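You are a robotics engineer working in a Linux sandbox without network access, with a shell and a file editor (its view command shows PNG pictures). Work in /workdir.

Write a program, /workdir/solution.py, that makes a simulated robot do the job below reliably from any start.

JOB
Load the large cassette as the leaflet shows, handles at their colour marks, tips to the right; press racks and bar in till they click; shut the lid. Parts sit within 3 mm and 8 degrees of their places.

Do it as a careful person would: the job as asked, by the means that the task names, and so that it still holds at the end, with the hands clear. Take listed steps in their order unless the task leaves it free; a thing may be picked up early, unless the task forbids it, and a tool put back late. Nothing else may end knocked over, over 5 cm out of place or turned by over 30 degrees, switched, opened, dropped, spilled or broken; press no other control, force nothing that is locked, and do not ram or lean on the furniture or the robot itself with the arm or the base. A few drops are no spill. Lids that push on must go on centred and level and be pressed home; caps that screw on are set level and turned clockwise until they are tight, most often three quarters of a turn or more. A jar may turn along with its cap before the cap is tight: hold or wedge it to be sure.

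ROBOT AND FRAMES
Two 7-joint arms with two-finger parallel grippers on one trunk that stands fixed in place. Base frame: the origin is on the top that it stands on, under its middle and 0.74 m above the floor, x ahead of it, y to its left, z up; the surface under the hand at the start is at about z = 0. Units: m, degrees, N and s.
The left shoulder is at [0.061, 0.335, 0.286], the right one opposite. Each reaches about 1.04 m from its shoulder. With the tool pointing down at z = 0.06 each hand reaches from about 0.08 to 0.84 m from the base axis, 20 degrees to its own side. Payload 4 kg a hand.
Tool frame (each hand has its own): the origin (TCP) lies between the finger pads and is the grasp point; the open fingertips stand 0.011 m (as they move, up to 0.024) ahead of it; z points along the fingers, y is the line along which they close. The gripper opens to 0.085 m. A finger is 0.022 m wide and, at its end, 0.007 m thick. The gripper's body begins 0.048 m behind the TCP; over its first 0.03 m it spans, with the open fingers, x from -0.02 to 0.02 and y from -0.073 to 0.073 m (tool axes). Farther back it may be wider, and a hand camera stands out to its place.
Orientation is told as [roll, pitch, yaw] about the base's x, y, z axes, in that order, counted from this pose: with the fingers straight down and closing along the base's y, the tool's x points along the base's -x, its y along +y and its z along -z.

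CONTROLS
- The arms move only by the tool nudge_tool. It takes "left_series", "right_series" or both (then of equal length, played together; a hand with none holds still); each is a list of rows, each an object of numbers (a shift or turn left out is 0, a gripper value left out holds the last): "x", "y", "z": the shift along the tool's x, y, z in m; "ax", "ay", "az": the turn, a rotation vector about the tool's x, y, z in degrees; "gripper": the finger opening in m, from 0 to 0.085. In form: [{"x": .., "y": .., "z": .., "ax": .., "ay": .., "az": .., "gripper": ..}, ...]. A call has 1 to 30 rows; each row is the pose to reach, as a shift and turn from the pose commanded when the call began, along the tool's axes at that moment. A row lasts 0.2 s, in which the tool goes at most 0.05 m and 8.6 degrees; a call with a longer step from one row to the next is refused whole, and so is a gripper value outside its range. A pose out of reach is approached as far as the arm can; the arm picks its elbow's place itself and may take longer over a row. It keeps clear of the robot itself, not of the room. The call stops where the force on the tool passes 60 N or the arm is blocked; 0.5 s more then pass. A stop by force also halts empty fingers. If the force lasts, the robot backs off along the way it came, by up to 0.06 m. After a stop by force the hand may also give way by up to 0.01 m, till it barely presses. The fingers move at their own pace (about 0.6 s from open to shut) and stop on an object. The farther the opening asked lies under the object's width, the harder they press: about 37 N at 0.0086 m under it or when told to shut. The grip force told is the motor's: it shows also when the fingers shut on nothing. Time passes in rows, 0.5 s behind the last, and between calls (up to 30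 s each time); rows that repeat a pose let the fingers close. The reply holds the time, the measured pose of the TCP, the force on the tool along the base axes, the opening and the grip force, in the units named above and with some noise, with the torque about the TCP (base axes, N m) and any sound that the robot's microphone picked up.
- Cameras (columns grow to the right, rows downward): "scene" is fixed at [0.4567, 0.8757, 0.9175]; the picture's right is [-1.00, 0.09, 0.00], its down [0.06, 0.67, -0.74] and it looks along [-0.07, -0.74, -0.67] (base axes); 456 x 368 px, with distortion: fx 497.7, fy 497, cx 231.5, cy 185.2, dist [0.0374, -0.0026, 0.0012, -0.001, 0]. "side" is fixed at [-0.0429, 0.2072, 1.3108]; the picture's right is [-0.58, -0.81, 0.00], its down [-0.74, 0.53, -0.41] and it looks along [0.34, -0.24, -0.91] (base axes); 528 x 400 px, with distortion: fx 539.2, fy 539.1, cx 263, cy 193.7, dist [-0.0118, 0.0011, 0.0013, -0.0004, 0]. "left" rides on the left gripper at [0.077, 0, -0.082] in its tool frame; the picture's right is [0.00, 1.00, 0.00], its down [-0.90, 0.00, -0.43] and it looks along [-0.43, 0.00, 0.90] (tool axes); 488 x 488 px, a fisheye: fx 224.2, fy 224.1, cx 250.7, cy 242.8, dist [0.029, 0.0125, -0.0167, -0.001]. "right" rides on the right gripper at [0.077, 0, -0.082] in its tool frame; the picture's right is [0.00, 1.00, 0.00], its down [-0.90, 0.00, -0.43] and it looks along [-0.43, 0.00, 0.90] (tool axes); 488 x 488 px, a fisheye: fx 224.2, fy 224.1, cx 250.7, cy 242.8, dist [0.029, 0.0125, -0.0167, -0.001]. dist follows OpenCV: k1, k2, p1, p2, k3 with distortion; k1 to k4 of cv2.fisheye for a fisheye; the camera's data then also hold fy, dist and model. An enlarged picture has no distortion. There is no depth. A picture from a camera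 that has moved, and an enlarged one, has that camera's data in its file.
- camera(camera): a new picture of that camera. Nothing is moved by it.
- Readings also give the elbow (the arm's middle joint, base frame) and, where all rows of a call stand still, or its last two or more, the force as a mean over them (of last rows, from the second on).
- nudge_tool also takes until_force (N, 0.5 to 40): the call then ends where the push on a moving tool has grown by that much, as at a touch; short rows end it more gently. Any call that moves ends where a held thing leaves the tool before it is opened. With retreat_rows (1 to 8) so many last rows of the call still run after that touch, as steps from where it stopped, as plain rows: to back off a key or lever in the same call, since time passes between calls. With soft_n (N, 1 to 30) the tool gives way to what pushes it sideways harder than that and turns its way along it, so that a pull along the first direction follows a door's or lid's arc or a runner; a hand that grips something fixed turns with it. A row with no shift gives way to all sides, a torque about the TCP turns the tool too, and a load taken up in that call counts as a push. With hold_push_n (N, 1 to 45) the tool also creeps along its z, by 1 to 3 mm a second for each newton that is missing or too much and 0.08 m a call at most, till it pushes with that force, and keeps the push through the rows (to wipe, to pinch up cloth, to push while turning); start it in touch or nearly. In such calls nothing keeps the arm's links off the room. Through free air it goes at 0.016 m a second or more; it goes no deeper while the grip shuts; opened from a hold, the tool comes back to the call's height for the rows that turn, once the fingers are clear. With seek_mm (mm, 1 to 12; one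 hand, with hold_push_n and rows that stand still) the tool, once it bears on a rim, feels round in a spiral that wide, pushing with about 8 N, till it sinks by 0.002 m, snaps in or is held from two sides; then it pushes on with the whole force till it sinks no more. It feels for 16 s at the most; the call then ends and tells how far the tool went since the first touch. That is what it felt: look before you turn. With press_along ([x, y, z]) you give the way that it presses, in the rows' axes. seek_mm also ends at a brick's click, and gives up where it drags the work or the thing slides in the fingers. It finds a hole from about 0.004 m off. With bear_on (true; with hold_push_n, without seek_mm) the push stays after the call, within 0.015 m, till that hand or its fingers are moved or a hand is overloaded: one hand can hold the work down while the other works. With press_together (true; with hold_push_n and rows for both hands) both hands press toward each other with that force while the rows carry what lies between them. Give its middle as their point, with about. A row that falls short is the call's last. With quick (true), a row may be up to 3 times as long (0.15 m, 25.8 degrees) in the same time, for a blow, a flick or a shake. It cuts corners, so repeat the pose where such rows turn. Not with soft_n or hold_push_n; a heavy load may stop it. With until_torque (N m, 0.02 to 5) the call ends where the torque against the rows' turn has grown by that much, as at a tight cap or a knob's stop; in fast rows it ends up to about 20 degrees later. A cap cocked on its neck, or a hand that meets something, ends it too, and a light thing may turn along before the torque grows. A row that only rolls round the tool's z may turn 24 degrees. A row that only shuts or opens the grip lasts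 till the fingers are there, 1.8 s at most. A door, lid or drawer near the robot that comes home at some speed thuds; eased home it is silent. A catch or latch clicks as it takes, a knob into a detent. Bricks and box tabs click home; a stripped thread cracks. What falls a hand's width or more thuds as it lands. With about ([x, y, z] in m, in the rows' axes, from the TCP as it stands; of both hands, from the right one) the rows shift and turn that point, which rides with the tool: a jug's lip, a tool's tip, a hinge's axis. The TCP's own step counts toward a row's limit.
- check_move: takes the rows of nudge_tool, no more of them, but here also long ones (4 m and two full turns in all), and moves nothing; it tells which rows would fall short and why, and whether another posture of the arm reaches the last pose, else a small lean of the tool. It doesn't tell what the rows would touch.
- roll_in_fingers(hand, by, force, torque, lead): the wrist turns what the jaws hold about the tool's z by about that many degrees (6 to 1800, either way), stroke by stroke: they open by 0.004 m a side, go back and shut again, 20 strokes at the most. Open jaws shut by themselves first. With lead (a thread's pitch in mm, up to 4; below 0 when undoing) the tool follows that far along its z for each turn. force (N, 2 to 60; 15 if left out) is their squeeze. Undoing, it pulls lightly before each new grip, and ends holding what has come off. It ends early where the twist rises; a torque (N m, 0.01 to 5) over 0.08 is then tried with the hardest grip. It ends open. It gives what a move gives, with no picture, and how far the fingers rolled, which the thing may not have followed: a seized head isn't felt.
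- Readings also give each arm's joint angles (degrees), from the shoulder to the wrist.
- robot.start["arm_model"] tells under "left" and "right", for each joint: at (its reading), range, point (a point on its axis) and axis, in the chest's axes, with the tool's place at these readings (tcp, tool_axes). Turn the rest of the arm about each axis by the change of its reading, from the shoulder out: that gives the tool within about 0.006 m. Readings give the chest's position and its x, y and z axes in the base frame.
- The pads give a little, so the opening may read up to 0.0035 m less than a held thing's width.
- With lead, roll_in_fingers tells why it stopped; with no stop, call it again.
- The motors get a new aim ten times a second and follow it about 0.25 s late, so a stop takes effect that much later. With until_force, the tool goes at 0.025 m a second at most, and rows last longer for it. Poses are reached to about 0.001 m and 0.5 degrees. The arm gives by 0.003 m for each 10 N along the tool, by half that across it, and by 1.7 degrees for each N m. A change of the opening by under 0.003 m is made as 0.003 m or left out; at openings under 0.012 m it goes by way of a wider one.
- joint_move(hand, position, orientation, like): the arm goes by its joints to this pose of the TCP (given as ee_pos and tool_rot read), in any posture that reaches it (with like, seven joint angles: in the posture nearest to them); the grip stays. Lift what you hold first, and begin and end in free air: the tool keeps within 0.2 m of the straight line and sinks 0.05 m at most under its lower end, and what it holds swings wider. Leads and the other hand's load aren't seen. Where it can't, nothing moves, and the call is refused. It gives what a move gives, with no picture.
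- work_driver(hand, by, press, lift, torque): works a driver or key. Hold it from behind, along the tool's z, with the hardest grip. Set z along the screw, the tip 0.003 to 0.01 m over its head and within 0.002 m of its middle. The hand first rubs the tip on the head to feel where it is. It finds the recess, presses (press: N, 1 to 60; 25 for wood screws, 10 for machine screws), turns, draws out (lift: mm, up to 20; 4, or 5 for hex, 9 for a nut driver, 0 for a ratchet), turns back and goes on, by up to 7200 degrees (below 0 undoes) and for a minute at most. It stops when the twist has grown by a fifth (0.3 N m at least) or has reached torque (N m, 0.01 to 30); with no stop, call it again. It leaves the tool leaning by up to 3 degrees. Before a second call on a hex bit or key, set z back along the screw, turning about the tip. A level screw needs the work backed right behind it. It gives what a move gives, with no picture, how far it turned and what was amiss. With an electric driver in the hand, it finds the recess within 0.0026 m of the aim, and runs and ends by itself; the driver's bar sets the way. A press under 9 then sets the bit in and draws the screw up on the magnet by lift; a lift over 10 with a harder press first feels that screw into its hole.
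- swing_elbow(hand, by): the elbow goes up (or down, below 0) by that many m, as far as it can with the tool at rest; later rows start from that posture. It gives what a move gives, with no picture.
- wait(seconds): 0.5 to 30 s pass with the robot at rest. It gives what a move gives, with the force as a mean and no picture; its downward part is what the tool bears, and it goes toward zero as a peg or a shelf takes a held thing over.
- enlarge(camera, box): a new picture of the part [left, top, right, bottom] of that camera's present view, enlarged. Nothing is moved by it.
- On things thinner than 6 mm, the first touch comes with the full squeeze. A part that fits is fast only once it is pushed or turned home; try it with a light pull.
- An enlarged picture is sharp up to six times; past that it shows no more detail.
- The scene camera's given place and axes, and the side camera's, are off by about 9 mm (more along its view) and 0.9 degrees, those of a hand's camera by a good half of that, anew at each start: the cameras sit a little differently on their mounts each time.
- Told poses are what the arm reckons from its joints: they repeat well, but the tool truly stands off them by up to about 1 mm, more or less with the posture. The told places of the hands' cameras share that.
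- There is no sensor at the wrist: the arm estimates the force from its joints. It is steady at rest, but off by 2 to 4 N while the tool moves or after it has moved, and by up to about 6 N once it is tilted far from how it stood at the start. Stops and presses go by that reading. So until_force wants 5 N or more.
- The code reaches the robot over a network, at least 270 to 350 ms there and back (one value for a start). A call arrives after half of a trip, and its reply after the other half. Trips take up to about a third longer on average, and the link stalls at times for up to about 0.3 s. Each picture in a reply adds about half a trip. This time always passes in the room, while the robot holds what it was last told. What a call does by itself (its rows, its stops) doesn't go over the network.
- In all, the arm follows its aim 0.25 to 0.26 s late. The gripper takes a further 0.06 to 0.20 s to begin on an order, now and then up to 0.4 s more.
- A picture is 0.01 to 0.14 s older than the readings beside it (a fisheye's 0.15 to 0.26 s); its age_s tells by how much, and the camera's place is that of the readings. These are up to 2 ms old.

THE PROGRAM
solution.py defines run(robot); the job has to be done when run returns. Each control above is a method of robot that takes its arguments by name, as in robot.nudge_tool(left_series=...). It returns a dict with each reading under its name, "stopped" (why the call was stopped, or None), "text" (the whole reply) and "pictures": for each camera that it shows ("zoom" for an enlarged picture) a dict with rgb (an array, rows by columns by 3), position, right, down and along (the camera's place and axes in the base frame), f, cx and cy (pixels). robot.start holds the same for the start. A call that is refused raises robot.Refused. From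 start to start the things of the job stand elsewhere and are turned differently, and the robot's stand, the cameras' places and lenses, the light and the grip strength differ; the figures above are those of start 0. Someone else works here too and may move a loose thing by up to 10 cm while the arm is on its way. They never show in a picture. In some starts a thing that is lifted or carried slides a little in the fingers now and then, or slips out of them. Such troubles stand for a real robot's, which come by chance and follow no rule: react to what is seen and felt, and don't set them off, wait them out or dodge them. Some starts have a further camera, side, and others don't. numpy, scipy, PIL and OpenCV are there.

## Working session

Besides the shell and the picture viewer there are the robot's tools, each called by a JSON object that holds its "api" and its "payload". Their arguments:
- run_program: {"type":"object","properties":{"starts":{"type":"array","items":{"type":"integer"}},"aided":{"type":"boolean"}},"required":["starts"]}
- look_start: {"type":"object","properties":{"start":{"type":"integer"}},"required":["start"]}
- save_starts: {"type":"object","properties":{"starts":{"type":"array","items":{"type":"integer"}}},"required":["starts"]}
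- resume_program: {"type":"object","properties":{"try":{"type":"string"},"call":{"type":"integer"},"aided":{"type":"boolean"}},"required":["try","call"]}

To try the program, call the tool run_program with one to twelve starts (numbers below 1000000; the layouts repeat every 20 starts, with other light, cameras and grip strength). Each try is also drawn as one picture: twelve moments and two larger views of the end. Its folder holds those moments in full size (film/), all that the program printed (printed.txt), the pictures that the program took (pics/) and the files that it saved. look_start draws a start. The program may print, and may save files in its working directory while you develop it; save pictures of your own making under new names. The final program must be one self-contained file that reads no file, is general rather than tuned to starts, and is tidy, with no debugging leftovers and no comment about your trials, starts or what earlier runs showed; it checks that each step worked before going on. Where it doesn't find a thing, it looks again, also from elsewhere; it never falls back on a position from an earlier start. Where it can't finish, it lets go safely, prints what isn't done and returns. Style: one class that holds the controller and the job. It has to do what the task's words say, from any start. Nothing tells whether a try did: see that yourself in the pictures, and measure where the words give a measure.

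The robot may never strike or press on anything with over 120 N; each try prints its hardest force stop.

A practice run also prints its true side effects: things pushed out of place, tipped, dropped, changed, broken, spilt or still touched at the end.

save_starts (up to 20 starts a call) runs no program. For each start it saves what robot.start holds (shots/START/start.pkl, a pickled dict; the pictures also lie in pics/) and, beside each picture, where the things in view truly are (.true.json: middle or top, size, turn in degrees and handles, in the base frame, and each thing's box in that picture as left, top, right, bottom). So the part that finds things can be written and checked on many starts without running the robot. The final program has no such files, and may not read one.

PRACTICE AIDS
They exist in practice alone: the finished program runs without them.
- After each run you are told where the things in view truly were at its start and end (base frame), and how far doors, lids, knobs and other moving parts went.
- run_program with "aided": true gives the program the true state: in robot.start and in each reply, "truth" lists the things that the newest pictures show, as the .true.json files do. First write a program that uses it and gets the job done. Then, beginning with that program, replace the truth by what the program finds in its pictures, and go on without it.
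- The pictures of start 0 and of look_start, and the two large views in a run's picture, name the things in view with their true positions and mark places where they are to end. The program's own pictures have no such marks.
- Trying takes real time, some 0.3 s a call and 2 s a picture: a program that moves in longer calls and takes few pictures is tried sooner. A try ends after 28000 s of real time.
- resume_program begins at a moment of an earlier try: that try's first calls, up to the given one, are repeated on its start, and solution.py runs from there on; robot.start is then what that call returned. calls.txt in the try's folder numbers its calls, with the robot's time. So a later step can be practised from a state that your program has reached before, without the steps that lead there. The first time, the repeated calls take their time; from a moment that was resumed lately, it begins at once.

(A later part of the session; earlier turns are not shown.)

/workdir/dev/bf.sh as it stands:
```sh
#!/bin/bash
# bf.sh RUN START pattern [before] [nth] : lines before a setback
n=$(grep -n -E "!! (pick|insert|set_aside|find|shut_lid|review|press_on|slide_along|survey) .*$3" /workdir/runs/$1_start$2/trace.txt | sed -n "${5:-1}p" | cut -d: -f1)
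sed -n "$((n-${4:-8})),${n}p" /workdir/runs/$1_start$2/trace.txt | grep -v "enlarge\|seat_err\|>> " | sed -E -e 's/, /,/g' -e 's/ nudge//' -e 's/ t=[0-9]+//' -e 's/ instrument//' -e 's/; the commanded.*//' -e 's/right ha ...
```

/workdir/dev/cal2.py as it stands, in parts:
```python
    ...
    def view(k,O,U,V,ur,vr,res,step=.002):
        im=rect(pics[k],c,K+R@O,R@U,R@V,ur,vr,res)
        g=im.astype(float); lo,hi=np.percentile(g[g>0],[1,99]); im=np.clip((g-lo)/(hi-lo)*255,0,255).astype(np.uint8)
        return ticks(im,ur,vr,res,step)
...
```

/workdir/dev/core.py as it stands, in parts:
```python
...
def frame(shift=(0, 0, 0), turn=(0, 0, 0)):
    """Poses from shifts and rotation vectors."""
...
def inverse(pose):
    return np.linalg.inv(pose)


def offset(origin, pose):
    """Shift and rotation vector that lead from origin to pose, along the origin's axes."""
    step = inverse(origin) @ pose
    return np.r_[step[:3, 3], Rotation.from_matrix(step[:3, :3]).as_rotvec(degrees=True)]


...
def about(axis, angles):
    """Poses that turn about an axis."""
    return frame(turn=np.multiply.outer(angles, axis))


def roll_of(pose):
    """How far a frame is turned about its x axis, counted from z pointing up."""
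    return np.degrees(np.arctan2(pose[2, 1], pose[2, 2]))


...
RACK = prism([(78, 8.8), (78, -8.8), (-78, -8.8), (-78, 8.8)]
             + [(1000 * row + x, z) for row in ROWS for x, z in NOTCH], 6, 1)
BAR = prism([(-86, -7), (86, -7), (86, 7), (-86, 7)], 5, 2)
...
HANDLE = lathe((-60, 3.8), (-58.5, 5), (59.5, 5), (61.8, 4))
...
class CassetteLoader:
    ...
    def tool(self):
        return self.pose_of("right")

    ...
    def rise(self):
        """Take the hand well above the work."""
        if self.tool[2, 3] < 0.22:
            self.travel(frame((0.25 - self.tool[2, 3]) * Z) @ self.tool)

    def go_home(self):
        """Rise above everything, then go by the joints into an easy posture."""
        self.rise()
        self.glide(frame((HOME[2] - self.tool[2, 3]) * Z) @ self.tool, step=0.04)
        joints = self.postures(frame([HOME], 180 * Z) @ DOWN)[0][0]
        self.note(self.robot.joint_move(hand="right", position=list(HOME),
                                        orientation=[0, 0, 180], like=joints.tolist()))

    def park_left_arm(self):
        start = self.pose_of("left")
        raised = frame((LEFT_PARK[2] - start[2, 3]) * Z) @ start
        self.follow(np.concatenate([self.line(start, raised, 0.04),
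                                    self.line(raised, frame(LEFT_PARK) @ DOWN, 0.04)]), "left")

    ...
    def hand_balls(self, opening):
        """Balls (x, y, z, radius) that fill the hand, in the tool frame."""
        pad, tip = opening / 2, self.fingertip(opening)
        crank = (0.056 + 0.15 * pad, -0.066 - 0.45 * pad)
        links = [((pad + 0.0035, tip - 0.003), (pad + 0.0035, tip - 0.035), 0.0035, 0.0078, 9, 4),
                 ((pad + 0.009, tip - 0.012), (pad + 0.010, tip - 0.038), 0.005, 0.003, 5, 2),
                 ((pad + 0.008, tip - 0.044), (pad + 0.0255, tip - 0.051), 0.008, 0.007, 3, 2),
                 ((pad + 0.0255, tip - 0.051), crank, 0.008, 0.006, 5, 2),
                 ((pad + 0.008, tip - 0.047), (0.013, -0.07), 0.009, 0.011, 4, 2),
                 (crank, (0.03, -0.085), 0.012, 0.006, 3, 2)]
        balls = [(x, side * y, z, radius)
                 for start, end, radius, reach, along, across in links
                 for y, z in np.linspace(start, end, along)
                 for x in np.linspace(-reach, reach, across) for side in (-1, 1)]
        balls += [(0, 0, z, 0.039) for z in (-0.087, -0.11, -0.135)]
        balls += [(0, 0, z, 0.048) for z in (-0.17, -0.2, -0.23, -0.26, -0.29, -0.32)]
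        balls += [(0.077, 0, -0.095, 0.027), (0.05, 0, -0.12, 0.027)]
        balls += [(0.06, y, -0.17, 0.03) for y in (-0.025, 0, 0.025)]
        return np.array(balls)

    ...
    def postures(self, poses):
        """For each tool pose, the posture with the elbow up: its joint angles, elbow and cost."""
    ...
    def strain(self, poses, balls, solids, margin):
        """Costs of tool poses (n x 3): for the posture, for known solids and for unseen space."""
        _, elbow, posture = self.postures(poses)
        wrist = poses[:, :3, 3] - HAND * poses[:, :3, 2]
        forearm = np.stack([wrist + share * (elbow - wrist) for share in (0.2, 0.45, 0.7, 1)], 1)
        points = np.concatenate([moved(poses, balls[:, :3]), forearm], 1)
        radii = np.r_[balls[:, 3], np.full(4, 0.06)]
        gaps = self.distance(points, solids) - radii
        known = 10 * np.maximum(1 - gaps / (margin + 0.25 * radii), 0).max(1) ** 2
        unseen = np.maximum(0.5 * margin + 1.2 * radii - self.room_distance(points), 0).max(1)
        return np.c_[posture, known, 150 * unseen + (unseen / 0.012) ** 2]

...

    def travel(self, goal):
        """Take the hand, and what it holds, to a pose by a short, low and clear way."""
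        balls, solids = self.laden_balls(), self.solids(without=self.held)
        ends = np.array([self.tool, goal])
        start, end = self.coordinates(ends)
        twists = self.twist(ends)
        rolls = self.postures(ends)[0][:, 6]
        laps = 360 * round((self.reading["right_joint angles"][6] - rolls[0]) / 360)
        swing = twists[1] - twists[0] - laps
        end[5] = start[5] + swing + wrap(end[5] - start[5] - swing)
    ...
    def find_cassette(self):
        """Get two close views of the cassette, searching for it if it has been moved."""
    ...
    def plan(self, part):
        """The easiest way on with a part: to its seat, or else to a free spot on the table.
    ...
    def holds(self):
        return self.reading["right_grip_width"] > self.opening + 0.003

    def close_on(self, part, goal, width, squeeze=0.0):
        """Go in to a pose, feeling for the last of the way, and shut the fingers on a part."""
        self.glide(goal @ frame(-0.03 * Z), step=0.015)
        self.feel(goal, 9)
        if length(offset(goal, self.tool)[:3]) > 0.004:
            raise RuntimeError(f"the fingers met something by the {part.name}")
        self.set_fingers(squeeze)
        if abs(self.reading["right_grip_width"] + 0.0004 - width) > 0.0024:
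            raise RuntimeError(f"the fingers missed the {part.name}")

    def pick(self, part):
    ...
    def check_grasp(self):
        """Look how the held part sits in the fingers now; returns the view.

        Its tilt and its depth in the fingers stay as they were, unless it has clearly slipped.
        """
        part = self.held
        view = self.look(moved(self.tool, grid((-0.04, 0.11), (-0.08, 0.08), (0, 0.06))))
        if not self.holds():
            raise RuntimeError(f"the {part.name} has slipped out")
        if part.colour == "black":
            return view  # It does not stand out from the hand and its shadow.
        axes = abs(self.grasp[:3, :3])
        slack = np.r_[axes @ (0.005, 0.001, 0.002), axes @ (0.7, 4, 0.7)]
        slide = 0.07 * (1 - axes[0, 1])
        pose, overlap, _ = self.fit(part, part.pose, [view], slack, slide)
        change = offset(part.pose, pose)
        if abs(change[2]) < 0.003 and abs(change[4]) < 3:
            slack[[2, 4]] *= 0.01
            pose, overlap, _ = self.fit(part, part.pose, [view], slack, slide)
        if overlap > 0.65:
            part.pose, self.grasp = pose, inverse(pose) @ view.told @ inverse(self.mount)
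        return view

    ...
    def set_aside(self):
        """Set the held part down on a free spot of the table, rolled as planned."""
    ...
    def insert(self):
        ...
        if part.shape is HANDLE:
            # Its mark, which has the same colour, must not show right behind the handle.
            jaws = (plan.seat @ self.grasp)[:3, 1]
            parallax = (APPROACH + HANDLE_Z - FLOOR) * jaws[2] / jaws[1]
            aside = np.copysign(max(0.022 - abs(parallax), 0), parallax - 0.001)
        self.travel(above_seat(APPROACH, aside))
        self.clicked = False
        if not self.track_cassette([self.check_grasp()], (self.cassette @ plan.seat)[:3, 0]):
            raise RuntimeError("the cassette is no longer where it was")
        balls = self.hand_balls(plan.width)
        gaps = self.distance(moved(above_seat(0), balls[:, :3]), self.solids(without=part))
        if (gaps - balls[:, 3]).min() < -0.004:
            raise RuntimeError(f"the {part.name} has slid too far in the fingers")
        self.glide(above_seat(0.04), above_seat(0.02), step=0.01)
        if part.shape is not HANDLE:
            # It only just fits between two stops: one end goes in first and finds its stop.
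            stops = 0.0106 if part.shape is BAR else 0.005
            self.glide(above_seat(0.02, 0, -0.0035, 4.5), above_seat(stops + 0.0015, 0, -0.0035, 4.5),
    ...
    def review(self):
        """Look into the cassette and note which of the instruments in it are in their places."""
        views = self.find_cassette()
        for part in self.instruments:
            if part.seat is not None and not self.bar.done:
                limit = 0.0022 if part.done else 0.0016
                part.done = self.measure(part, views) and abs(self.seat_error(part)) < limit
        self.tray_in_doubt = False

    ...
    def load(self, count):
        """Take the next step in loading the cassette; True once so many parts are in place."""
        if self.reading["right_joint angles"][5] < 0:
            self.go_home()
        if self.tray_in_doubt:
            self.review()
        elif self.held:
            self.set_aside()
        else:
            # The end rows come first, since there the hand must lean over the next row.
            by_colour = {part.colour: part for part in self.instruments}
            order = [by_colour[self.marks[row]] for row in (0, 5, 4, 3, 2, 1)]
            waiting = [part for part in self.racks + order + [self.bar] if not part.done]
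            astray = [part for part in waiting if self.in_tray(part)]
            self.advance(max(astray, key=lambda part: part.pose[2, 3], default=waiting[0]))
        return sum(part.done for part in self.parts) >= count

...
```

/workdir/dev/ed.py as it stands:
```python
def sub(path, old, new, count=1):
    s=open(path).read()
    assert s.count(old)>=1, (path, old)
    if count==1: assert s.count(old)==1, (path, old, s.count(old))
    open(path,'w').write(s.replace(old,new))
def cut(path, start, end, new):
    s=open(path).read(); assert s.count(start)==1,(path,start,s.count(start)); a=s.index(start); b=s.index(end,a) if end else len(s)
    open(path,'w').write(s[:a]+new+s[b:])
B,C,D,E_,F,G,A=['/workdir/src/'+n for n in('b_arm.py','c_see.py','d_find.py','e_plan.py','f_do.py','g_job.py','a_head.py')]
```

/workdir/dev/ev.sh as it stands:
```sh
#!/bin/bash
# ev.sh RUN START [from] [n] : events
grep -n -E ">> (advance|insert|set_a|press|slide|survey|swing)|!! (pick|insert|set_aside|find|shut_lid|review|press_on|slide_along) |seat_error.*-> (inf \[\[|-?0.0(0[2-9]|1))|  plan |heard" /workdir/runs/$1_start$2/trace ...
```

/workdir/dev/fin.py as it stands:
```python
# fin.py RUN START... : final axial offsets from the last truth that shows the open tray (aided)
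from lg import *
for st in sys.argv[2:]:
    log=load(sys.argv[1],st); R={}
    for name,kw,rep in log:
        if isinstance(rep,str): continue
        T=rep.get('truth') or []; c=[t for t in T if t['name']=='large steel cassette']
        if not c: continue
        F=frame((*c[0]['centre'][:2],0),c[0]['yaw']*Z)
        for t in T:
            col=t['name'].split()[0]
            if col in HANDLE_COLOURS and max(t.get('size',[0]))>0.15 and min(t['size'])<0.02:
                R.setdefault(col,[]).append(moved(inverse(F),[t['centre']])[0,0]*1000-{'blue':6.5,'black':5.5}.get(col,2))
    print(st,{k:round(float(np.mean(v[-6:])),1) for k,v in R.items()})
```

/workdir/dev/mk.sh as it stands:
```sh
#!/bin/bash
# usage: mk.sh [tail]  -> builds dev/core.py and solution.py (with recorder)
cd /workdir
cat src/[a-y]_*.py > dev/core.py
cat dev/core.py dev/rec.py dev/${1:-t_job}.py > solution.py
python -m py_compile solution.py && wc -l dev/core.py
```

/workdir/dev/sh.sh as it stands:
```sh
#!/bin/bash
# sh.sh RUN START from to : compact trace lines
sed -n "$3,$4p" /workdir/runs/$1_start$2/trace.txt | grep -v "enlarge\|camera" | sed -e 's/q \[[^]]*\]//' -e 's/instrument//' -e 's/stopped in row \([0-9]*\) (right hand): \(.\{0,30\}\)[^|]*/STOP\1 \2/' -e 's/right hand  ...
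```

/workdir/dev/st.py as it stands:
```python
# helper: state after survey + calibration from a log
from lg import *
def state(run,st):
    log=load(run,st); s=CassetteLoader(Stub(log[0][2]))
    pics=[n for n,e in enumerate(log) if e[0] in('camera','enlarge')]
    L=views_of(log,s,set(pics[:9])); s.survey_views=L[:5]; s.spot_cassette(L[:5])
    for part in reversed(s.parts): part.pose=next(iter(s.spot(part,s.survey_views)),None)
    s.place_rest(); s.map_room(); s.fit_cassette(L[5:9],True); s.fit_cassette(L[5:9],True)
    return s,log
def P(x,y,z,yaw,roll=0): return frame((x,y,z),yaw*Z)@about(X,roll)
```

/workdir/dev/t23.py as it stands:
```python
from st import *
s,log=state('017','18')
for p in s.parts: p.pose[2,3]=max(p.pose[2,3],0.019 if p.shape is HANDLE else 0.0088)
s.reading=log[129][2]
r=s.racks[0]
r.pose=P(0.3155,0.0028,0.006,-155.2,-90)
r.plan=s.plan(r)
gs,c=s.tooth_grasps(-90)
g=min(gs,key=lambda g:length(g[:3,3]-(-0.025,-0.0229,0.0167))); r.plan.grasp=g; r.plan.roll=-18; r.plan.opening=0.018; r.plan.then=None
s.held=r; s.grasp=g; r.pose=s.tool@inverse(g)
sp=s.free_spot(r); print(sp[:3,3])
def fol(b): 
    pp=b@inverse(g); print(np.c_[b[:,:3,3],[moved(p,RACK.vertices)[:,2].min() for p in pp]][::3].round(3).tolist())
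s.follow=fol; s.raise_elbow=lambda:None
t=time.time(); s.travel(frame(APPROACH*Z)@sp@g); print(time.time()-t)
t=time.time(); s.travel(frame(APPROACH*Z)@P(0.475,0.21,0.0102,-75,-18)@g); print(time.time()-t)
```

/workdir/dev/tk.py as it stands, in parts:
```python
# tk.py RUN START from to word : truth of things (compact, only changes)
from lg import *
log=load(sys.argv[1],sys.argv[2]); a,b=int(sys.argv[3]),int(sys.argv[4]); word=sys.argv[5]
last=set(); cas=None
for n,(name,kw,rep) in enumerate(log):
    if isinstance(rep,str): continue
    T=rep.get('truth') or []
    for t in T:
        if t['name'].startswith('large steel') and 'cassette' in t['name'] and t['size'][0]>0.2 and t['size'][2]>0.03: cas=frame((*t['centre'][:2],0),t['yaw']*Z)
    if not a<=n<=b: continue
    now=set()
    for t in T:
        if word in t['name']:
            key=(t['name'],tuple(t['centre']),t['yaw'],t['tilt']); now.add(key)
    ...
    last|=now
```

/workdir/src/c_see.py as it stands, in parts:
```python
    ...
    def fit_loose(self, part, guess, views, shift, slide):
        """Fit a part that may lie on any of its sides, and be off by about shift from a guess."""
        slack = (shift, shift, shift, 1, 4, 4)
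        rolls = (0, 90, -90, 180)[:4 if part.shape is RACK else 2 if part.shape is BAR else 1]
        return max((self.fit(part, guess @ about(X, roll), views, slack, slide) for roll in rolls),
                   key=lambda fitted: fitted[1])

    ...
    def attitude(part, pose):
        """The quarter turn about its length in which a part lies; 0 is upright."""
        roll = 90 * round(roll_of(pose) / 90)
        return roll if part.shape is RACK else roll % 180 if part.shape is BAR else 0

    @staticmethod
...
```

```bash
cd /workdir/dev; cp -r ../src src_019; cat > e.py <<'E'
from ed import *
sub(B,'''            self.travel(frame((0.25 - self.tool[2, 3]) * Z) @ self.tool)
''','''            self.steer(frame((0.25 - self.tool[2, 3]) * Z) @ self.tool)
''')
sub(B,'''    def park_left_arm(self):''','''    def unwind(self):
        """Go home if the shoulder or the wrist has flipped over, near to a joint's limit."""
        joints = self.reading["right_joint angles"]
        if abs(joints[0] - self.postures(self.tool[None])[0][0, 0]) > 90 or joints[5] < 0:
            self.go_home()

    def travel(self, goal):
        """Take the hand to a pose, by way of home if it is empty and the arm needs that."""
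        if not self.held:
            self.unwind()
        self.steer(goal)

    def park_left_arm(self):''')
sub(B,'''    def travel(self, goal):
        """Take the hand, and what it holds''','''    def steer(self, goal):
        """Take the hand, and what it holds''')
sub(B,'''        forearm = np.stack([wrist + share * (elbow - wrist) for share in (0.2, 0.45, 0.7, 1)], 1)
''','''        forearm = np.linspace(wrist, elbow, 5, axis=1)
''')
sub(B,"np.full(4, 0.06)]","np.full(5, 0.062)]")
sub(B,"(-0.17, -0.2, -0.23, -0.26, -0.29, -0.32)","(-0.17, -0.2, -0.23, -0.26)")
sub(G,'''        if self.reading["right_joint angles"][5] < 0:
            self.go_home()
        if self.tray_in_doubt:
            self.review()
        elif self.held:
            self.set_aside()
''','''        self.unwind()
        if self.held:
            self.set_aside()
        elif self.tray_in_doubt:
            self.review()
''')
sub(F,'''            raise RuntimeError("the cassette is no longer where it was")
''','''            self.find_cassette()
            raise RuntimeError("the cassette was no longer where it had been")
''')
sub(F,'''            raise RuntimeError(f"the fingers missed the {part.name}")
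''','''            if part.shape is BAR and self.holds():
                part.pose = part.pose @ about(X, 90)  # Its sides differ too little to be seen.
            raise RuntimeError(f"the fingers missed the {part.name}")
''')
sub(C,'''        rolls = (0, 90, -90, 180)[:4 if part.shape is RACK else 2 if part.shape is BAR else 1]
''','''        rolls = (0, 90, -90, 180) if part.shape is RACK else (0,)
''')
sub(F,'''            part.pose, self.grasp = pose, inverse(pose) @ view.told @ inverse(self.mount)
''','''            # The fingers centre the part. Where it seems off centre the camera errs, and then it
            # errs by half as much on what lies below.
            seen = inverse(pose) @ view.told @ inverse(self.mount)
            part.pose, self.grasp = pose, seen @ frame(0.5 * offset(seen, part.plan.grasp)[1] * Y)
''')
E
python e.py; ./mk.sh; grep -n "hand_balls" ../src/*.py | head -20
```

```text
1639 dev/core.py
../src/b_arm.py:155:    def hand_balls(self, opening):
../src/b_arm.py:177:        balls = self.hand_balls(self.reading["right_grip_width"])
../src/c_see.py:78:        balls = self.hand_balls(self.reading["right_grip_width"])
../src/e_plan.py:59:        balls, solids = self.hand_balls(opening), self.solids(without=part)
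../src/e_plan.py:63:        balls, solids = self.hand_balls(opening), self.solids(without=part)
../src/f_do.py:102:        balls = self.hand_balls(plan.width)
../src/f_do.py:135:        best, _ = self.easiest((lean / 15) ** 2, [(above, self.hand_balls(0), solids)])
../src/g_job.py:33:        balls, solids = self.hand_balls(0.05), self.solids(lid=False)
```

```bash
cd /workdir/dev; cat > e.py <<'E'
from ed import *
sub(F,'''                part.pose = part.pose @ about(X, 90)  # Its sides differ too little to be seen.
''','''                # It lies on its other side, which can be felt better than seen.
                part.pose = part.pose @ about(X, 90 - 2 * self.attitude(part, part.pose))
''')
sub(C,'''        roll = 90 * round(roll_of(pose) / 90)
        return roll if part.shape is RACK else roll % 180 if part.shape is BAR else 0
''','''        return 0 if part.shape is HANDLE else 90 * round(roll_of(pose) / 90)
''')
E
python e.py; ./mk.sh; python t21.py 2>&1 | tail -3; python t23.py 2>&1 | tail -3
```

```text
1639 dev/core.py
[0.475  0.21   0.0102]
[[0.     0.     0.    ]
 [0.6256 0.     0.    ]]
[[0.359, 0.007, 0.096, 0.066], [0.396, 0.044, 0.14, 0.111], [0.404, 0.07, 0.14, 0.093], [0.412, 0.095, 0.14, 0.078], [0.419, 0.12, 0.14, 0.069]]
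[[0.424, 0.137, 0.14, 0.066], [0.432, 0.162, 0.14, 0.068], [0.44, 0.188, 0.14, 0.077], [0.447, 0.213, 0.14, 0.093], [0.452, 0.23, 0.117, 0.083]]
0.2920522689819336
```

{"api": "run_program", "payload": {"starts": [71,76,77,70,65,81,95,98], "aided": true}}

```text
start 71: the program ran to its end; ended at 641 s after 337 calls; force stops 0; side effects: none; picture: runs/020_start71/film.png
truly, at the start (base frame, m): large steel cassette middle [0.256, -0.097, 0.018], turned 177.0 degrees; blue mirror middle [0.291, 0.108, 0.019], turned -94.0 degrees; yellow probe middle [0.355, 0.108, 0.019], turned -94.0 degrees; red scaler middle [0.196, 0.119, 0.019], turned -94.0 degrees; green plugger middle [0.324, 0.11, 0.019], turned -94.0 degrees; purple burnisher middle [0.228, 0.116, 0.019], turned -94.0 degrees; black spatula middle [0.259, 0.111, 0.019], turned -94.0 degrees; notched rack middle [0.421, -0.108, 0.006], turned 4.0 degrees; notched rack middle [0.344, -0.274, 0.006], turned 84.0 degrees; orange holding bar middle [0.205, -0.35, 0.005], turned -114.0 degrees; leaflet middle [0.608, 0.157, 0.133], turned -75.0 degrees; large cassette lid middle [0.249, -0.224, 0.125], turned to 112.0 degrees (shut 0.0, open 112.0); instrument rest middle [0.276, 0.127, 0.01], turned -94.0 degrees; red waste tray middle [0.28, 0.36, 0.014], turned -90.0 degrees
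truly, at the end (base frame, m): large steel cassette middle [0.257, -0.095, 0.018], turned 176.0 degrees; blue mirror middle [0.247, -0.158, 0.019], turned 176.0 degrees; yellow probe middle [0.254, -0.133, 0.019], turned 176.0 degrees; red scaler middle [0.256, -0.108, 0.019], turned 176.0 degrees; green plugger middle [0.258, -0.083, 0.019], turned 176.0 degrees; purple burnisher middle [0.258, -0.058, 0.019], turned 176.0 degrees; black spatula middle [0.256, -0.033, 0.019], turned 176.0 degrees; notched rack middle [0.22, -0.093, 0.015], turned 176.0 degrees; notched rack middle [0.294, -0.098, 0.015], turned -4.0 degrees; orange holding bar middle [0.257, -0.095, 0.029], turned -4.0 degrees; large cassette lid middle [0.257, -0.093, 0.037], turned to -0.0 degrees (shut 0.0, open 112.0); green trap lid middle [0.29, 0.55, 0.107], turned -90.0 degrees; instrument rest middle [0.278, 0.127, 0.01], turned -94.0 degrees; suction trap middle [0.29, 0.55, 0.049], turned -90.0 degrees
truly, parts that move: large cassette lid turns from 0 (shut) to 112 (open) degrees: 112 at the start, -0 to 112 on the way, -0 at the end; ultraviolet cabinet door turns from 0 (shut) to 110 (open) degrees: 0 at the start, 0 to 0 on the way, 0 at the end; ultraviolet cabinet power switch turns from 0 (shut) to 50 (open) degrees: -0 at the start, -0 to -0 on the way, -0 at the end
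The cassette is loaded and shut.
t=641 picks=221111111

start 76: the program ran to its end; ended at 828 s after 455 calls; force stops 0; side effects: none; picture: runs/020_start76/film.png
truly, at the start (base frame, m): large steel cassette middle [0.354, -0.093, 0.018], turned -91.0 degrees; blue mirror middle [0.299, 0.155, 0.019], turned -86.0 degrees; yellow probe middle [0.362, 0.164, 0.019], turned -86.0 degrees; red scaler middle [0.203, 0.152, 0.019], turned -86.0 degrees; green plugger middle [0.331, 0.161, 0.019], turned -86.0 degrees; purple burnisher middle [0.235, 0.155, 0.019], turned -86.0 degrees; black spatula middle [0.267, 0.153, 0.019], turned -86.0 degrees; notched rack middle [0.299, -0.223, 0.006], turned -92.0 degrees; notched rack middle [0.3, -0.329, 0.009], turned -71.0 degrees; orange holding bar middle [0.143, -0.15, 0.005], turned -149.0 degrees; large cassette lid middle [0.482, -0.096, 0.125], turned to 112.0 degrees (shut 0.0, open 112.0); leaflet middle [0.67, 0.163, 0.133], turned -90.0 degrees; instrument rest middle [0.281, 0.172, 0.01], turned -86.0 degrees; red waste tray middle [0.28, 0.36, 0.014], turned -90.0 degrees
truly, at the end (base frame, m): large steel cassette middle [0.358, -0.094, 0.018], turned -92.0 degrees; blue mirror middle [0.421, -0.103, 0.019], turned -92.0 degrees; yellow probe middle [0.395, -0.098, 0.019], turned -92.0 degrees; red scaler middle [0.37, -0.097, 0.019], turned -92.0 degrees; green plugger middle [0.346, -0.097, 0.019], turned -92.0 degrees; purple burnisher middle [0.32, -0.093, 0.019], turned -92.0 degrees; black spatula middle [0.295, -0.097, 0.019], turned -92.0 degrees; notched rack middle [0.36, -0.057, 0.015], turned -92.0 degrees; notched rack middle [0.357, -0.131, 0.015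], turned 88.0 degrees; orange holding bar middle [0.358, -0.094, 0.029], turned 88.0 degrees; large cassette lid middle [0.356, -0.094, 0.037], turned to -0.0 degrees (shut 0.0, open 112.0); green trap lid middle [0.29, 0.55, 0.107], turned -90.0 degrees; instrument rest middle [0.272, 0.171, 0.01], turned -87.0 degrees; suction trap middle [0.29, 0.55, 0.049], turned -90.0 degrees; clogged strainer middle [0.26, 0.715, 0.04], turned -90.0 degrees
truly, parts that move: large cassette lid turns from 0 (shut) to 112 (open) degrees: 112 at the start, -0 to 112 on the way, -0 at the end; ultraviolet cabinet door turns from 0 (shut) to 110 (open) degrees: 0 at the start, 0 to 0 on the way, 0 at the end; ultraviolet cabinet power switch turns from 0 (shut) to 50 (open) degrees: -0 at the start, -0 to -0 on the way, -0 at the end
Setback: the fingers met something by the first rack
Setback: the fingers missed the second rack
Setback: the arm fell short
The cassette is loaded and shut.
t=828 picks=341111111

start 77: the program ran to its end; ended at 836 s after 432 calls; force stops 0; side effects: none; picture: runs/020_start77/film.png
truly, at the start (base frame, m): large steel cassette middle [0.471, -0.19, 0.018], turned 142.0 degrees; blue mirror middle [0.312, 0.138, 0.019], turned -73.0 degrees; yellow probe middle [0.372, 0.161, 0.019], turned -73.0 degrees; red scaler middle [0.219, 0.115, 0.019], turned -73.0 degrees; green plugger middle [0.342, 0.152, 0.019], turned -73.0 degrees; purple burnisher middle [0.25, 0.124, 0.019], turned -73.0 degrees; black spatula middle [0.281, 0.13, 0.019], turned -73.0 degrees; notched rack middle [0.279, -0.432, 0.006], turned 99.0 degrees; notched rack middle [0.201, -0.243, 0.006], turned 3.0 degrees; orange holding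 bar middle [0.433, -0.359, 0.005], turned 93.0 degrees; large cassette lid middle [0.392, -0.29, 0.125], turned to 112.0 degrees (shut 0.0, open 112.0); leaflet middle [0.597, 0.205, 0.133], turned -96.0 degrees; instrument rest middle [0.291, 0.151, 0.01], turned -73.0 degrees; red waste tray middle [0.28, 0.36, 0.014], turned -90.0 degrees
truly, at the end (base frame, m): large steel cassette middle [0.472, -0.191, 0.018], turned 142.0 degrees; blue mirror middle [0.429, -0.238, 0.019], turned 142.0 degrees; yellow probe middle [0.448, -0.22, 0.019], turned 142.0 degrees; red scaler middle [0.463, -0.2, 0.019], turned 142.0 degrees; green plugger middle [0.479, -0.181, 0.019], turned 142.0 degrees; purple burnisher middle [0.494, -0.161, 0.019], turned 142.0 degrees; black spatula middle [0.506, -0.139, 0.019], turned 142.0 degrees; notched rack middle [0.501, -0.214, 0.015], turned -38.0 degrees; notched rack middle [0.443, -0.169, 0.015], turned 142.0 degrees; orange holding bar middle [0.472, -0.191, 0.029], turned 142.0 degrees; large cassette lid middle [0.474, -0.19, 0.037], turned to -0.0 degrees (shut 0.0, open 112.0); green trap lid middle [0.29, 0.55, 0.107], turned -90.0 degrees; suction trap middle [0.29, 0.55, 0.049], turned -90.0 degrees; leaflet middle [0.597, 0.205, 0.133], turned -96.0 degrees; instrument rest middle [0.294, 0.152, 0.01], turned -73.0 degrees
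truly, parts that move: large cassette lid turns from 0 (shut) to 112 (open) degrees: 112 at the start, -0 to 112 on the way, -0 at the end; ultraviolet cabinet door turns from 0 (shut) to 110 (open) degrees: 0 at the start, 0 to 0 on the way, 0 at the end; ultraviolet cabinet power switch turns from 0 (shut) to 50 (open) degrees: -0 at the start, -0 to -0 on the way, -0 at the end
The cassette is loaded and shut.
t=836 picks=332111112

start 70: the program ran to its end; ended at 630 s after 320 calls; force stops 0; side effects: none; picture: runs/020_start70/film.png
truly, at the start (base frame, m): large steel cassette middle [0.417, -0.083, 0.018], turned 88.0 degrees; blue mirror middle [0.334, 0.18, 0.019], turned -76.0 degrees; yellow probe middle [0.395, 0.2, 0.019], turned -76.0 degrees; red scaler middle [0.24, 0.161, 0.019], turned -76.0 degrees; green plugger middle [0.364, 0.192, 0.019], turned -76.0 degrees; purple burnisher middle [0.271, 0.169, 0.019], turned -76.0 degrees; black spatula middle [0.303, 0.173, 0.019], turned -76.0 degrees; notched rack middle [0.201, -0.212, 0.006], turned -97.0 degrees; notched rack middle [0.37, -0.284, 0.009], turned -95.0 degrees; orange holding bar middle [0.44, -0.348, 0.005], turned 91.0 degrees; large cassette lid middle [0.29, -0.077, 0.125], turned to 112.0 degrees (shut 0.0, open 112.0); instrument rest middle [0.314, 0.194, 0.01], turned -76.0 degrees; leaflet middle [0.66, 0.257, 0.133], turned -90.0 degrees; red waste tray middle [0.28, 0.41, 0.014], turned -90.0 degrees
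truly, at the end (base frame, m): large steel cassette middle [0.416, -0.082, 0.018], turned 88.0 degrees; blue mirror middle [0.353, -0.075, 0.019], turned 88.0 degrees; yellow probe middle [0.378, -0.079, 0.019], turned 88.0 degrees; red scaler middle [0.403, -0.08, 0.019], turned 88.0 degrees; green plugger middle [0.428, -0.082, 0.019], turned 88.0 degrees; purple burnisher middle [0.453, -0.081, 0.019], turned 88.0 degrees; black spatula middle [0.479, -0.079, 0.019], turned 88.0 degrees; notched rack middle [0.415, -0.119, 0.015], turned 88.0 degrees; notched rack middle [0.417, -0.045, 0.015], turned -92.0 degrees; orange holding bar middle [0.416, -0.082, 0.029], turned 89.0 degrees; large cassette lid middle [0.418, -0.082, 0.037], turned to -0.0 degrees (shut 0.0, open 112.0); green trap lid middle [0.29, 0.6, 0.107], turned -90.0 degrees; suction trap middle [0.29, 0.6, 0.049], turned -90.0 degrees; clogged strainer middle [0.26, 0.765, 0.04], turned -90.0 degrees; instrument rest middle [0.316, 0.195, 0.01], turned -76.0 degrees; red waste tray middle [0.28, 0.41, 0.014], turned -90.0 degrees
truly, parts that move: large cassette lid turns from 0 (shut) to 112 (open) degrees: 112 at the start, 0 to 112 on the way, -0 at the end; ultraviolet cabinet door turns from 0 (shut) to 110 (open) degrees: 0 at the start, 0 to 0 on the way, 0 at the end; ultraviolet cabinet power switch turns from 0 (shut) to 50 (open) degrees: -0 at the start, -0 to -0 on the way, -0 at the end
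The cassette is loaded and shut.
t=630 picks=211111111

start 65: the program ran to its end; ended at 653 s after 355 calls; force stops 0; side effects: none; picture: runs/020_start65/film.png
truly, at the start (base frame, m): large steel cassette middle [0.342, -0.088, 0.018], turned -88.0 degrees; blue mirror middle [0.424, 0.125, 0.019], turned -87.0 degrees; yellow probe middle [0.487, 0.133, 0.019], turned -87.0 degrees; red scaler middle [0.328, 0.125, 0.019], turned -87.0 degrees; green plugger middle [0.455, 0.132, 0.019], turned -87.0 degrees; purple burnisher middle [0.36, 0.126, 0.019], turned -87.0 degrees; black spatula middle [0.392, 0.125, 0.019], turned -87.0 degrees; notched rack middle [0.389, -0.26, 0.006], turned 95.0 degrees; notched rack middle [0.473, -0.346, 0.006], turned -91.0 degrees; orange holding bar middle [0.211, -0.323, 0.005], turned -100.0 degrees; large cassette lid middle [0.47, -0.084, 0.125], turned to 112.0 degrees (shut 0.0, open 112.0); leaflet middle [0.647, 0.176, 0.133], turned -88.0 degrees; instrument rest middle [0.406, 0.143, 0.01], turned -87.0 degrees; red waste tray middle [0.28, 0.36, 0.014], turned -90.0 degrees; green trap lid middle [0.29, 0.55, 0.107], turned -90.0 degrees; suction trap middle [0.29, 0.55, 0.049], turned -90.0 degrees
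truly, at the end (base frame, m): large steel cassette middle [0.34, -0.086, 0.018], turned -88.0 degrees; blue mirror middle [0.403, -0.089, 0.019], turned -88.0 degrees; yellow probe middle [0.377, -0.086, 0.019], turned -88.0 degrees; red scaler middle [0.352, -0.087, 0.019], turned -88.0 degrees; green plugger middle [0.328, -0.089, 0.019], turned -88.0 degrees; purple burnisher middle [0.303, -0.089, 0.019], turned -88.0 degrees; black spatula middle [0.277, -0.093, 0.019], turned -88.0 degrees; notched rack middle [0.341, -0.123, 0.015], turned -88.0 degrees; notched rack middle [0.338, -0.049, 0.015], turned -88.0 degrees; orange holding bar middle [0.34, -0.086, 0.029], turned 92.0 degrees; large cassette lid middle [0.337, -0.086, 0.037], turned to -0.0 degrees (shut 0.0, open 112.0); green trap lid middle [0.29, 0.55, 0.107], turned -90.0 degrees; suction trap middle [0.29, 0.55, 0.049], turned -90.0 degrees; clogged strainer middle [0.26, 0.715, 0.04], turned -90.0 degrees; instrument rest middle [0.406, 0.143, 0.01], turned -87.0 degrees
truly, parts that move: large cassette lid turns from 0 (shut) to 112 (open) degrees: 112 at the start, -0 to 112 on the way, -0 at the end; ultraviolet cabinet door turns from 0 (shut) to 110 (open) degrees: 0 at the start, 0 to 0 on the way, 0 at the end; ultraviolet cabinet power switch turns from 0 (shut) to 50 (open) degrees: -0 at the start, -0 to -0 on the way, -0 at the end
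The cassette is loaded and shut.
t=652 picks=221121111

start 81: the program ran to its end; ended at 627 s after 348 calls; force stops 0; side effects: none; picture: runs/020_start81/film.png
truly, at the start (base frame, m): large steel cassette middle [0.42, -0.157, 0.018], turned -90.0 degrees; blue mirror middle [0.254, 0.104, 0.019], turned -110.0 degrees; yellow probe middle [0.315, 0.086, 0.019], turned -110.0 degrees; red scaler middle [0.165, 0.141, 0.019], turned -110.0 degrees; green plugger middle [0.285, 0.097, 0.019], turned -110.0 degrees; purple burnisher middle [0.195, 0.13, 0.019], turned -110.0 degrees; black spatula middle [0.224, 0.116, 0.019], turned -110.0 degrees; notched rack middle [0.147, -0.297, 0.006], turned -179.0 degrees; notched rack middle [0.181, -0.106, 0.006], turned 154.0 degrees; orange holding bar middle [0.371, -0.361, 0.005], turned -147.0 degrees; large cassette lid middle [0.547, -0.158, 0.125], turned to 112.0 degrees (shut 0.0, open 112.0); leaflet middle [0.554, 0.175, 0.133], turned -87.0 degrees; red waste tray middle [0.28, 0.36, 0.014], turned -90.0 degrees; instrument rest middle [0.244, 0.127, 0.01], turned -110.0 degrees; green trap lid middle [0.29, 0.55, 0.107], turned -90.0 degrees
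truly, at the end (base frame, m): large steel cassette middle [0.421, -0.157, 0.018], turned -91.0 degrees; blue mirror middle [0.483, -0.165, 0.019], turned -91.0 degrees; yellow probe middle [0.459, -0.159, 0.019], turned -91.0 degrees; red scaler middle [0.434, -0.16, 0.019], turned -91.0 degrees; green plugger middle [0.408, -0.158, 0.019], turned -91.0 degrees; purple burnisher middle [0.384, -0.159, 0.019], turned -91.0 degrees; black spatula middle [0.358, -0.16, 0.019], turned -91.0 degrees; notched rack middle [0.42, -0.194, 0.015], turned -91.0 degrees; notched rack middle [0.422, -0.12, 0.015], turned 89.0 degrees; orange holding bar middle [0.421, -0.157, 0.029], turned 89.0 degrees; large cassette lid middle [0.419, -0.157, 0.037], turned to -0.0 degrees (shut 0.0, open 112.0); green trap lid middle [0.29, 0.55, 0.107], turned -90.0 degrees; instrument rest middle [0.244, 0.127, 0.01], turned -110.0 degrees; suction trap middle [0.29, 0.55, 0.049], turned -90.0 degrees; clogged strainer middle [0.26, 0.715, 0.04], turned -90.0 degrees; leaflet middle [0.554, 0.175, 0.133], turned -87.0 degrees
truly, parts that move: large cassette lid turns from 0 (shut) to 112 (open) degrees: 112 at the start, -0 to 112 on the way, -0 at the end; ultraviolet cabinet door turns from 0 (shut) to 110 (open) degrees: 0 at the start, 0 to 0 on the way, 0 at the end; ultraviolet cabinet power switch turns from 0 (shut) to 50 (open) degrees: -0 at the start, -0 to -0 on the way, -0 at the end
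The cassette is loaded and shut.
t=627 picks=231111111

start 95: the program ran to its end; ended at 674 s after 363 calls; force stops 0; side effects: none; picture: runs/020_start95/film.png
truly, at the start (base frame, m): large steel cassette middle [0.342, -0.117, 0.018], turned -77.0 degrees; blue mirror middle [0.313, 0.138, 0.019], turned -73.0 degrees; yellow probe middle [0.373, 0.161, 0.019], turned -73.0 degrees; red scaler middle [0.22, 0.115, 0.019], turned -73.0 degrees; green plugger middle [0.342, 0.152, 0.019], turned -73.0 degrees; purple burnisher middle [0.25, 0.124, 0.019], turned -73.0 degrees; black spatula middle [0.282, 0.13, 0.019], turned -73.0 degrees; notched rack middle [0.423, -0.378, 0.006], turned 94.0 degrees; notched rack middle [0.111, -0.13, 0.006], turned 20.0 degrees; orange holding bar middle [0.256, -0.309, 0.005], turned 82.0 degrees; large cassette lid middle [0.466, -0.088, 0.125], turned to 112.0 degrees (shut 0.0, open 112.0); leaflet middle [0.593, 0.179, 0.133], turned -87.0 degrees; red waste tray middle [0.28, 0.36, 0.014], turned -90.0 degrees; green trap lid middle [0.29, 0.55, 0.107], turned -90.0 degrees; instrument rest middle [0.292, 0.151, 0.01], turned -73.0 degrees; suction trap middle [0.29, 0.55, 0.049], turned -90.0 degrees
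truly, at the end (base frame, m): large steel cassette middle [0.341, -0.118, 0.018], turned -76.0 degrees; blue mirror middle [0.403, -0.109, 0.019], turned -77.0 degrees; yellow probe middle [0.378, -0.111, 0.019], turned -77.0 degrees; red scaler middle [0.354, -0.116, 0.019], turned -76.0 degrees; green plugger middle [0.33, -0.123, 0.019], turned -76.0 degrees; purple burnisher middle [0.305, -0.128, 0.019], turned -77.0 degrees; black spatula middle [0.281, -0.137, 0.019], turned -76.0 degrees; notched rack middle [0.332, -0.082, 0.015], turned 103.0 degrees; notched rack middle [0.35, -0.154, 0.015], turned -76.0 degrees; orange holding bar middle [0.341, -0.118, 0.029], turned 103.0 degrees; large cassette lid middle [0.339, -0.118, 0.037], turned to -0.0 degrees (shut 0.0, open 112.0); green trap lid middle [0.29, 0.55, 0.107], turned -90.0 degrees; instrument rest middle [0.292, 0.151, 0.01], turned -73.0 degrees; suction trap middle [0.29, 0.55, 0.049], turned -90.0 degrees; clogged strainer middle [0.26, 0.715, 0.04], turned -90.0 degrees
truly, parts that move: large cassette lid turns from 0 (shut) to 112 (open) degrees: 112 at the start, -0 to 112 on the way, -0 at the end; ultraviolet cabinet door turns from 0 (shut) to 110 (open) degrees: 0 at the start, 0 to 0 on the way, 0 at the end; ultraviolet cabinet power switch turns from 0 (shut) to 50 (open) degrees: -0 at the start, -0 to -0 on the way, -0 at the end
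Setback: the fingers missed the holding bar
The cassette is loaded and shut.
t=674 picks=231111112

start 98: the program ran to its end; ended at 576 s after 312 calls; force stops 0; side effects: none; picture: runs/020_start98/film.png
truly, at the start (base frame, m): large steel cassette middle [0.383, -0.12, 0.018], turned -84.0 degrees; blue mirror middle [0.356, 0.142, 0.019], turned -55.0 degrees; yellow probe middle [0.406, 0.183, 0.019], turned -55.0 degrees; red scaler middle [0.275, 0.091, 0.019], turned -55.0 degrees; green plugger middle [0.38, 0.164, 0.019], turned -55.0 degrees; purple burnisher middle [0.301, 0.109, 0.019], turned -55.0 degrees; black spatula middle [0.329, 0.125, 0.019], turned -55.0 degrees; notched rack middle [0.354, -0.262, 0.009], turned -89.0 degrees; notched rack middle [0.155, -0.04, 0.006], turned 4.0 degrees; orange holding bar middle [0.312, -0.341, 0.005], turned -71.0 degrees; large cassette lid middle [0.51, -0.107, 0.125], turned to 112.0 degrees (shut 0.0, open 112.0); leaflet middle [0.644, 0.122, 0.133], turned -97.0 degrees; red waste tray middle [0.28, 0.36, 0.014], turned -90.0 degrees; instrument rest middle [0.332, 0.148, 0.01], turned -55.0 degrees; green trap lid middle [0.29, 0.55, 0.107], turned -90.0 degrees; suction trap middle [0.29, 0.55, 0.049], turned -90.0 degrees
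truly, at the end (base frame, m): large steel cassette middle [0.38, -0.121, 0.018], turned -84.0 degrees; blue mirror middle [0.443, -0.122, 0.019], turned -84.0 degrees; yellow probe middle [0.418, -0.12, 0.019], turned -84.0 degrees; red scaler middle [0.393, -0.123, 0.019], turned -84.0 degrees; green plugger middle [0.368, -0.124, 0.019], turned -84.0 degrees; purple burnisher middle [0.343, -0.128, 0.019], turned -84.0 degrees; black spatula middle [0.318, -0.134, 0.019], turned -84.0 degrees; notched rack middle [0.384, -0.158, 0.015], turned -84.0 degrees; notched rack middle [0.376, -0.085, 0.015], turned 96.0 degrees; orange holding bar middle [0.38, -0.121, 0.029], turned -84.0 degrees; large cassette lid middle [0.378, -0.122, 0.037], turned to -0.0 degrees (shut 0.0, open 112.0); green trap lid middle [0.29, 0.55, 0.107], turned -90.0 degrees; suction trap middle [0.29, 0.55, 0.049], turned -90.0 degrees; clogged strainer middle [0.26, 0.715, 0.04], turned -90.0 degrees; instrument rest middle [0.334, 0.15, 0.01], turned -55.0 degrees
truly, parts that move: large cassette lid turns from 0 (shut) to 112 (open) degrees: 112 at the start, -0 to 112 on the way, -0 at the end; ultraviolet cabinet door turns from 0 (shut) to 110 (open) degrees: 0 at the start, 0 to 0 on the way, 0 at the end; ultraviolet cabinet power switch turns from 0 (shut) to 50 (open) degrees: -0 at the start, -0 to -0 on the way, -0 at the end
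The cassette is loaded and shut.
t=576 picks=211111111
```

```bash
cd /workdir/dev; python fin.py 020 71 76 77 70 65 81 95 98; grep -c leant ../runs/020*/trace.txt | grep -v ":0"; ./ev.sh 020 76 0 26; python tk.py 020 76 0 455 "instrument rest" | head; ./bf.sh 020 76 'fell short' 7
```

```text
71 {'blue': -0.9, 'yellow': -1.7, 'red': -1.9, 'green': -2.2, 'purple': -0.4, 'black': -0.2}
76 {'blue': 0.3, 'yellow': 0.7, 'red': 0.6, 'green': 1.4, 'purple': -1.7, 'black': -0.3}
77 {'blue': -1.6, 'yellow': -0.9, 'red': -0.4, 'green': -1.4, 'purple': -0.9, 'black': -0.3}
70 {'blue': -1.7, 'yellow': -0.3, 'red': -0.5, 'green': -1.6, 'purple': 0.3, 'black': -0.3}
65 {'blue': -1.3, 'yellow': -0.7, 'red': -0.6, 'green': 0.6, 'purple': -0.3, 'black': -0.7}
81 {'blue': 0.4, 'yellow': -0.7, 'red': 0.8, 'green': -0.8, 'purple': 0.6, 'black': -1.4}
95 {'blue': -0.2, 'yellow': 0.2, 'red': -0.8, 'green': 0.2, 'purple': -1.0, 'black': -1.6}
98 {'blue': 1.1, 'yellow': 1.0, 'red': 1.3, 'green': -0.3, 'purple': 1.1, 'black': 0.9}
4:>> survey []
37:>> advance [first rack P(.298 -.228 .008 y179 p-0 r179)]
46: plan c=2 seat=None roll=18 g=P(-.000 .022 .016 y-90 p85 r-180) 
53: !! pick the fingers met something by the first rack
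63:>> advance [first rack P(.297 -.222 .006 y177 p-0 r90)]
72: plan c=8 seat=None roll=18 g=P(-.000 .024 .014 y-135 p90 r-135) 
83:>> set_aside []
96:>> advance [first rack P(.510 .140 .008 y75 p0 r0)]
106: plan c=0 seat -.037 y-90 r0 roll=0 g=P(-.004 .000 .023 y-0 p10 r-180) 
117:>> insert []
132:#86 heard: snap
145:>> advance [second rack P(.298 -.335 .008 y-160 p-1 r1)]
154: plan c=2 seat .037 y-90 r0 roll=0 g=P(.020 .000 .023 y180 p-10 r180) 
163: !! pick the fingers missed the second rack
173:>> advance [second rack P(.300 -.327 .008 y-162 p-0 r-0)]
183: plan c=4 seat .037 y90 r0 roll=0 g=P(-.008 .000 .024 y180 p-20 r180) 
195:>> insert []
226:>> advance [second rack P(.356 -.130 .017 y-2 p-0 r-0)]
237: off second rack [[1.0,1.3,10.1,-0.0,-3.6,0.0]] 
238: plan c=0 seat .037 y90 r0 roll=0 g=P(.000 .000 .022 y-0 p0 r180) 
249:>> insert []
256: !! insert the arm fell short
259:>> set_aside []
276:>> advance [second rack P(.440 -.315 .008 y45 p0 r0)]
286: plan c=1 seat .037 y90 r0 roll=0 g=P(.004 .000 .023 y180 p10 r180) 
300:>> insert []
0 instrument rest [0.281, 0.172, 0.01] -86.0 0 cas [-263.7  -77.6   10. ]
59 instrument rest [0.279, 0.172, 0.01] -86.0 0 cas [-263.7  -79.6   10. ]
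60 instrument rest [0.278, 0.172, 0.01] -86.0 0 cas [-263.6  -80.6   10. ]
254 instrument rest [0.277, 0.172, 0.01] -86.0 0 cas [-264.6  -84.6   10. ]
279 instrument rest [0.275, 0.172, 0.01] -86.0 0 cas [-264.5  -86.6   10. ]
303 instrument rest [0.274, 0.172, 0.01] -87.0 0 cas [-264.5  -87.6   10. ]
375 instrument rest [0.272, 0.171, 0.01] -87.0 0 cas [-263.5  -89.6   10. ]
#162 [0.3546,-0.1311,0.0963] [-0.2,0.2,177.4] F [1.9,-0.9,-2.2] g 0.012 q [51,26,22,122,-17,35,-19] 
 check_grasp -> . in tool P(-0.0008 -0.0008 -0.0215 y179.7 p-0.6 r-0.7) ov=0.88/1.00
 fit_cassette -> 1.0000 P(0.3588 -0.0912 0.0000 y-92.6 p0.0 r0.0) 
#164 [0.3561,-0.1293,0.0565] [-0.7,0.6,177.9] F [1.8,-0.9,-0.6] g 0.012 q [47,31,18,124,-21,27,-15] 
#165 [0.357,-0.1296,0.0466] [-0.8,0.4,177.9] F [-3.1,-4.8,20.2] g 0.0124 q [46,33,17,124,-22,26,-14] 
 !! insert the arm fell short
```

```bash
cd /workdir/dev; ./sh.sh 020 76 20 53 130 | grep -v "spot\|>> \|seat_e" | cut -c1-125 | tail -16; python tk.py 020 76 0 150 rack | awk '$1<36 || ($1>88 && $1<150)' | cut -c1-80 | sed 's/notched rack//'
```

```text
#18 t=52 [0.3219,-0.1574,0.2798] [0.0,0.4,-140.8] F [0.4,-0.5,-2.6] g 0.0852  
#20 t=56 [0.3678,-0.1189,0.2799] [0.0,0.1,-41.3] F [-0.6,-0.8,-0.8] g 0.0852  
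#22 t=60 [0.3208,-0.1083,0.2312] [0.1,-0.1,-114.4] F [3.4,-1.8,-1.9] g 0.0852  
#23 t=62 [0.2789,-0.099,0.187] [0.1,-0.2,-180.0] F [1.9,-1.0,0.0] g 0.0852  
   fit_cassette  -> 1.0000 P(0.3556 -0.0931 0.0000 y-92.4 p0.0 r0.0) 
   fit_cassette  -> 1.0000 P(0.3556 -0.0932 0.0000 y-92.5 p0.0 r0.0) 
#25 t=65 [0.2322,-0.1903,0.1462] [-0.2,0.0,149.7] F [2.3,-0.5,-1.3] g 0.0852  
   measure first rack P(0.3004 -0.2236 0.0060 y177.5 p0.0 r90.0) -> True  ov=0.91/1.00
#27 t=68 [0.2242,-0.1353,0.1871] [0.2,0.0,-179.8] F [3.3,-1.9,-2.9] g 0.0852  
   measure first rack P(0.2993 -0.2235 0.0060 y177.5 p0.0 r90.0) -> True  ov=0.89/1.00
   plan first rack P(0.2993 -0.2235 0.0060 y177.5 p0.0 r90.0) -> plan c=2.1 seat=None roll=18.0 g=P(-0.0000 0.0229 0.0167 y-9
#29 t=72 [0.2998,-0.2015,0.0885] [0.1,-4.8,-92.3] F [1.8,-1.3,-0.5] g 0.0852  
#30 t=74 [0.3,-0.2014,0.0887] [0.1,-4.8,-92.5] F [1.2,-0.5,-0.8] g 0.0176  
#32 t=76 [0.2985,-0.2027,0.0599] [-0.1,-4.8,-93.0] F [1.8,-2.7,6.0] g 0.0176  
#33 t=77 [0.2985,-0.2025,0.06] [0.0,-4.8,-93.0] F [0.7,0.0,1.1] g 0.0176  STOP3 the force on the tool changed 
  !! pick the fingers met something by the first rack
0  [0.299, -0.223, 0.006] -92.0 90 cas [130.9 -52.7   6. ]
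0  [0.3, -0.329, 0.009] -71.0 0 cas [236.9 -49.9   9. ]
104  [0.281, -0.276, 0.009] -74.0 0 cas [184.2 -69.8   9. ]
105  [0.269, -0.241, 0.009] -75.0 0 cas [149.5 -82.4   9. ]
122  [0.268, -0.239, 0.009] -75.0 1 cas [147.5 -83.4   9. ]
123  [0.281, -0.236, 0.059] -74.0 1 cas [144.3 -70.5  59. ]
125  [0.319, -0.183, 0.073] 6.0 16 cas [ 90.6 -33.4  73. ]
126  [0.357, -0.129, 0.074] 88.0 0 cas [35.9  3.6 74. ]
128  [0.355, -0.131, 0.035] 88.0 0 cas [38.   1.7 35. ]
129  [0.356, -0.056, 0.015] -91.0 0 cas [-37.   -0.6  15. ]
129  [0.359, -0.131, 0.019] 87.0 3 cas [37.9  3.7 19. ]
135  [0.36, -0.131, 0.019] 87.0 3 cas [37.9  4.7 19. ]
141  [0.357, -0.056, 0.015] -91.0 0 cas [-37.    0.4  15. ]
141  [0.358, -0.132, 0.022] 87.0 2 cas [39.   2.7 22. ]
142  [0.359, -0.13, 0.018] 88.0 2 cas [36.9  3.6 18. ]
```

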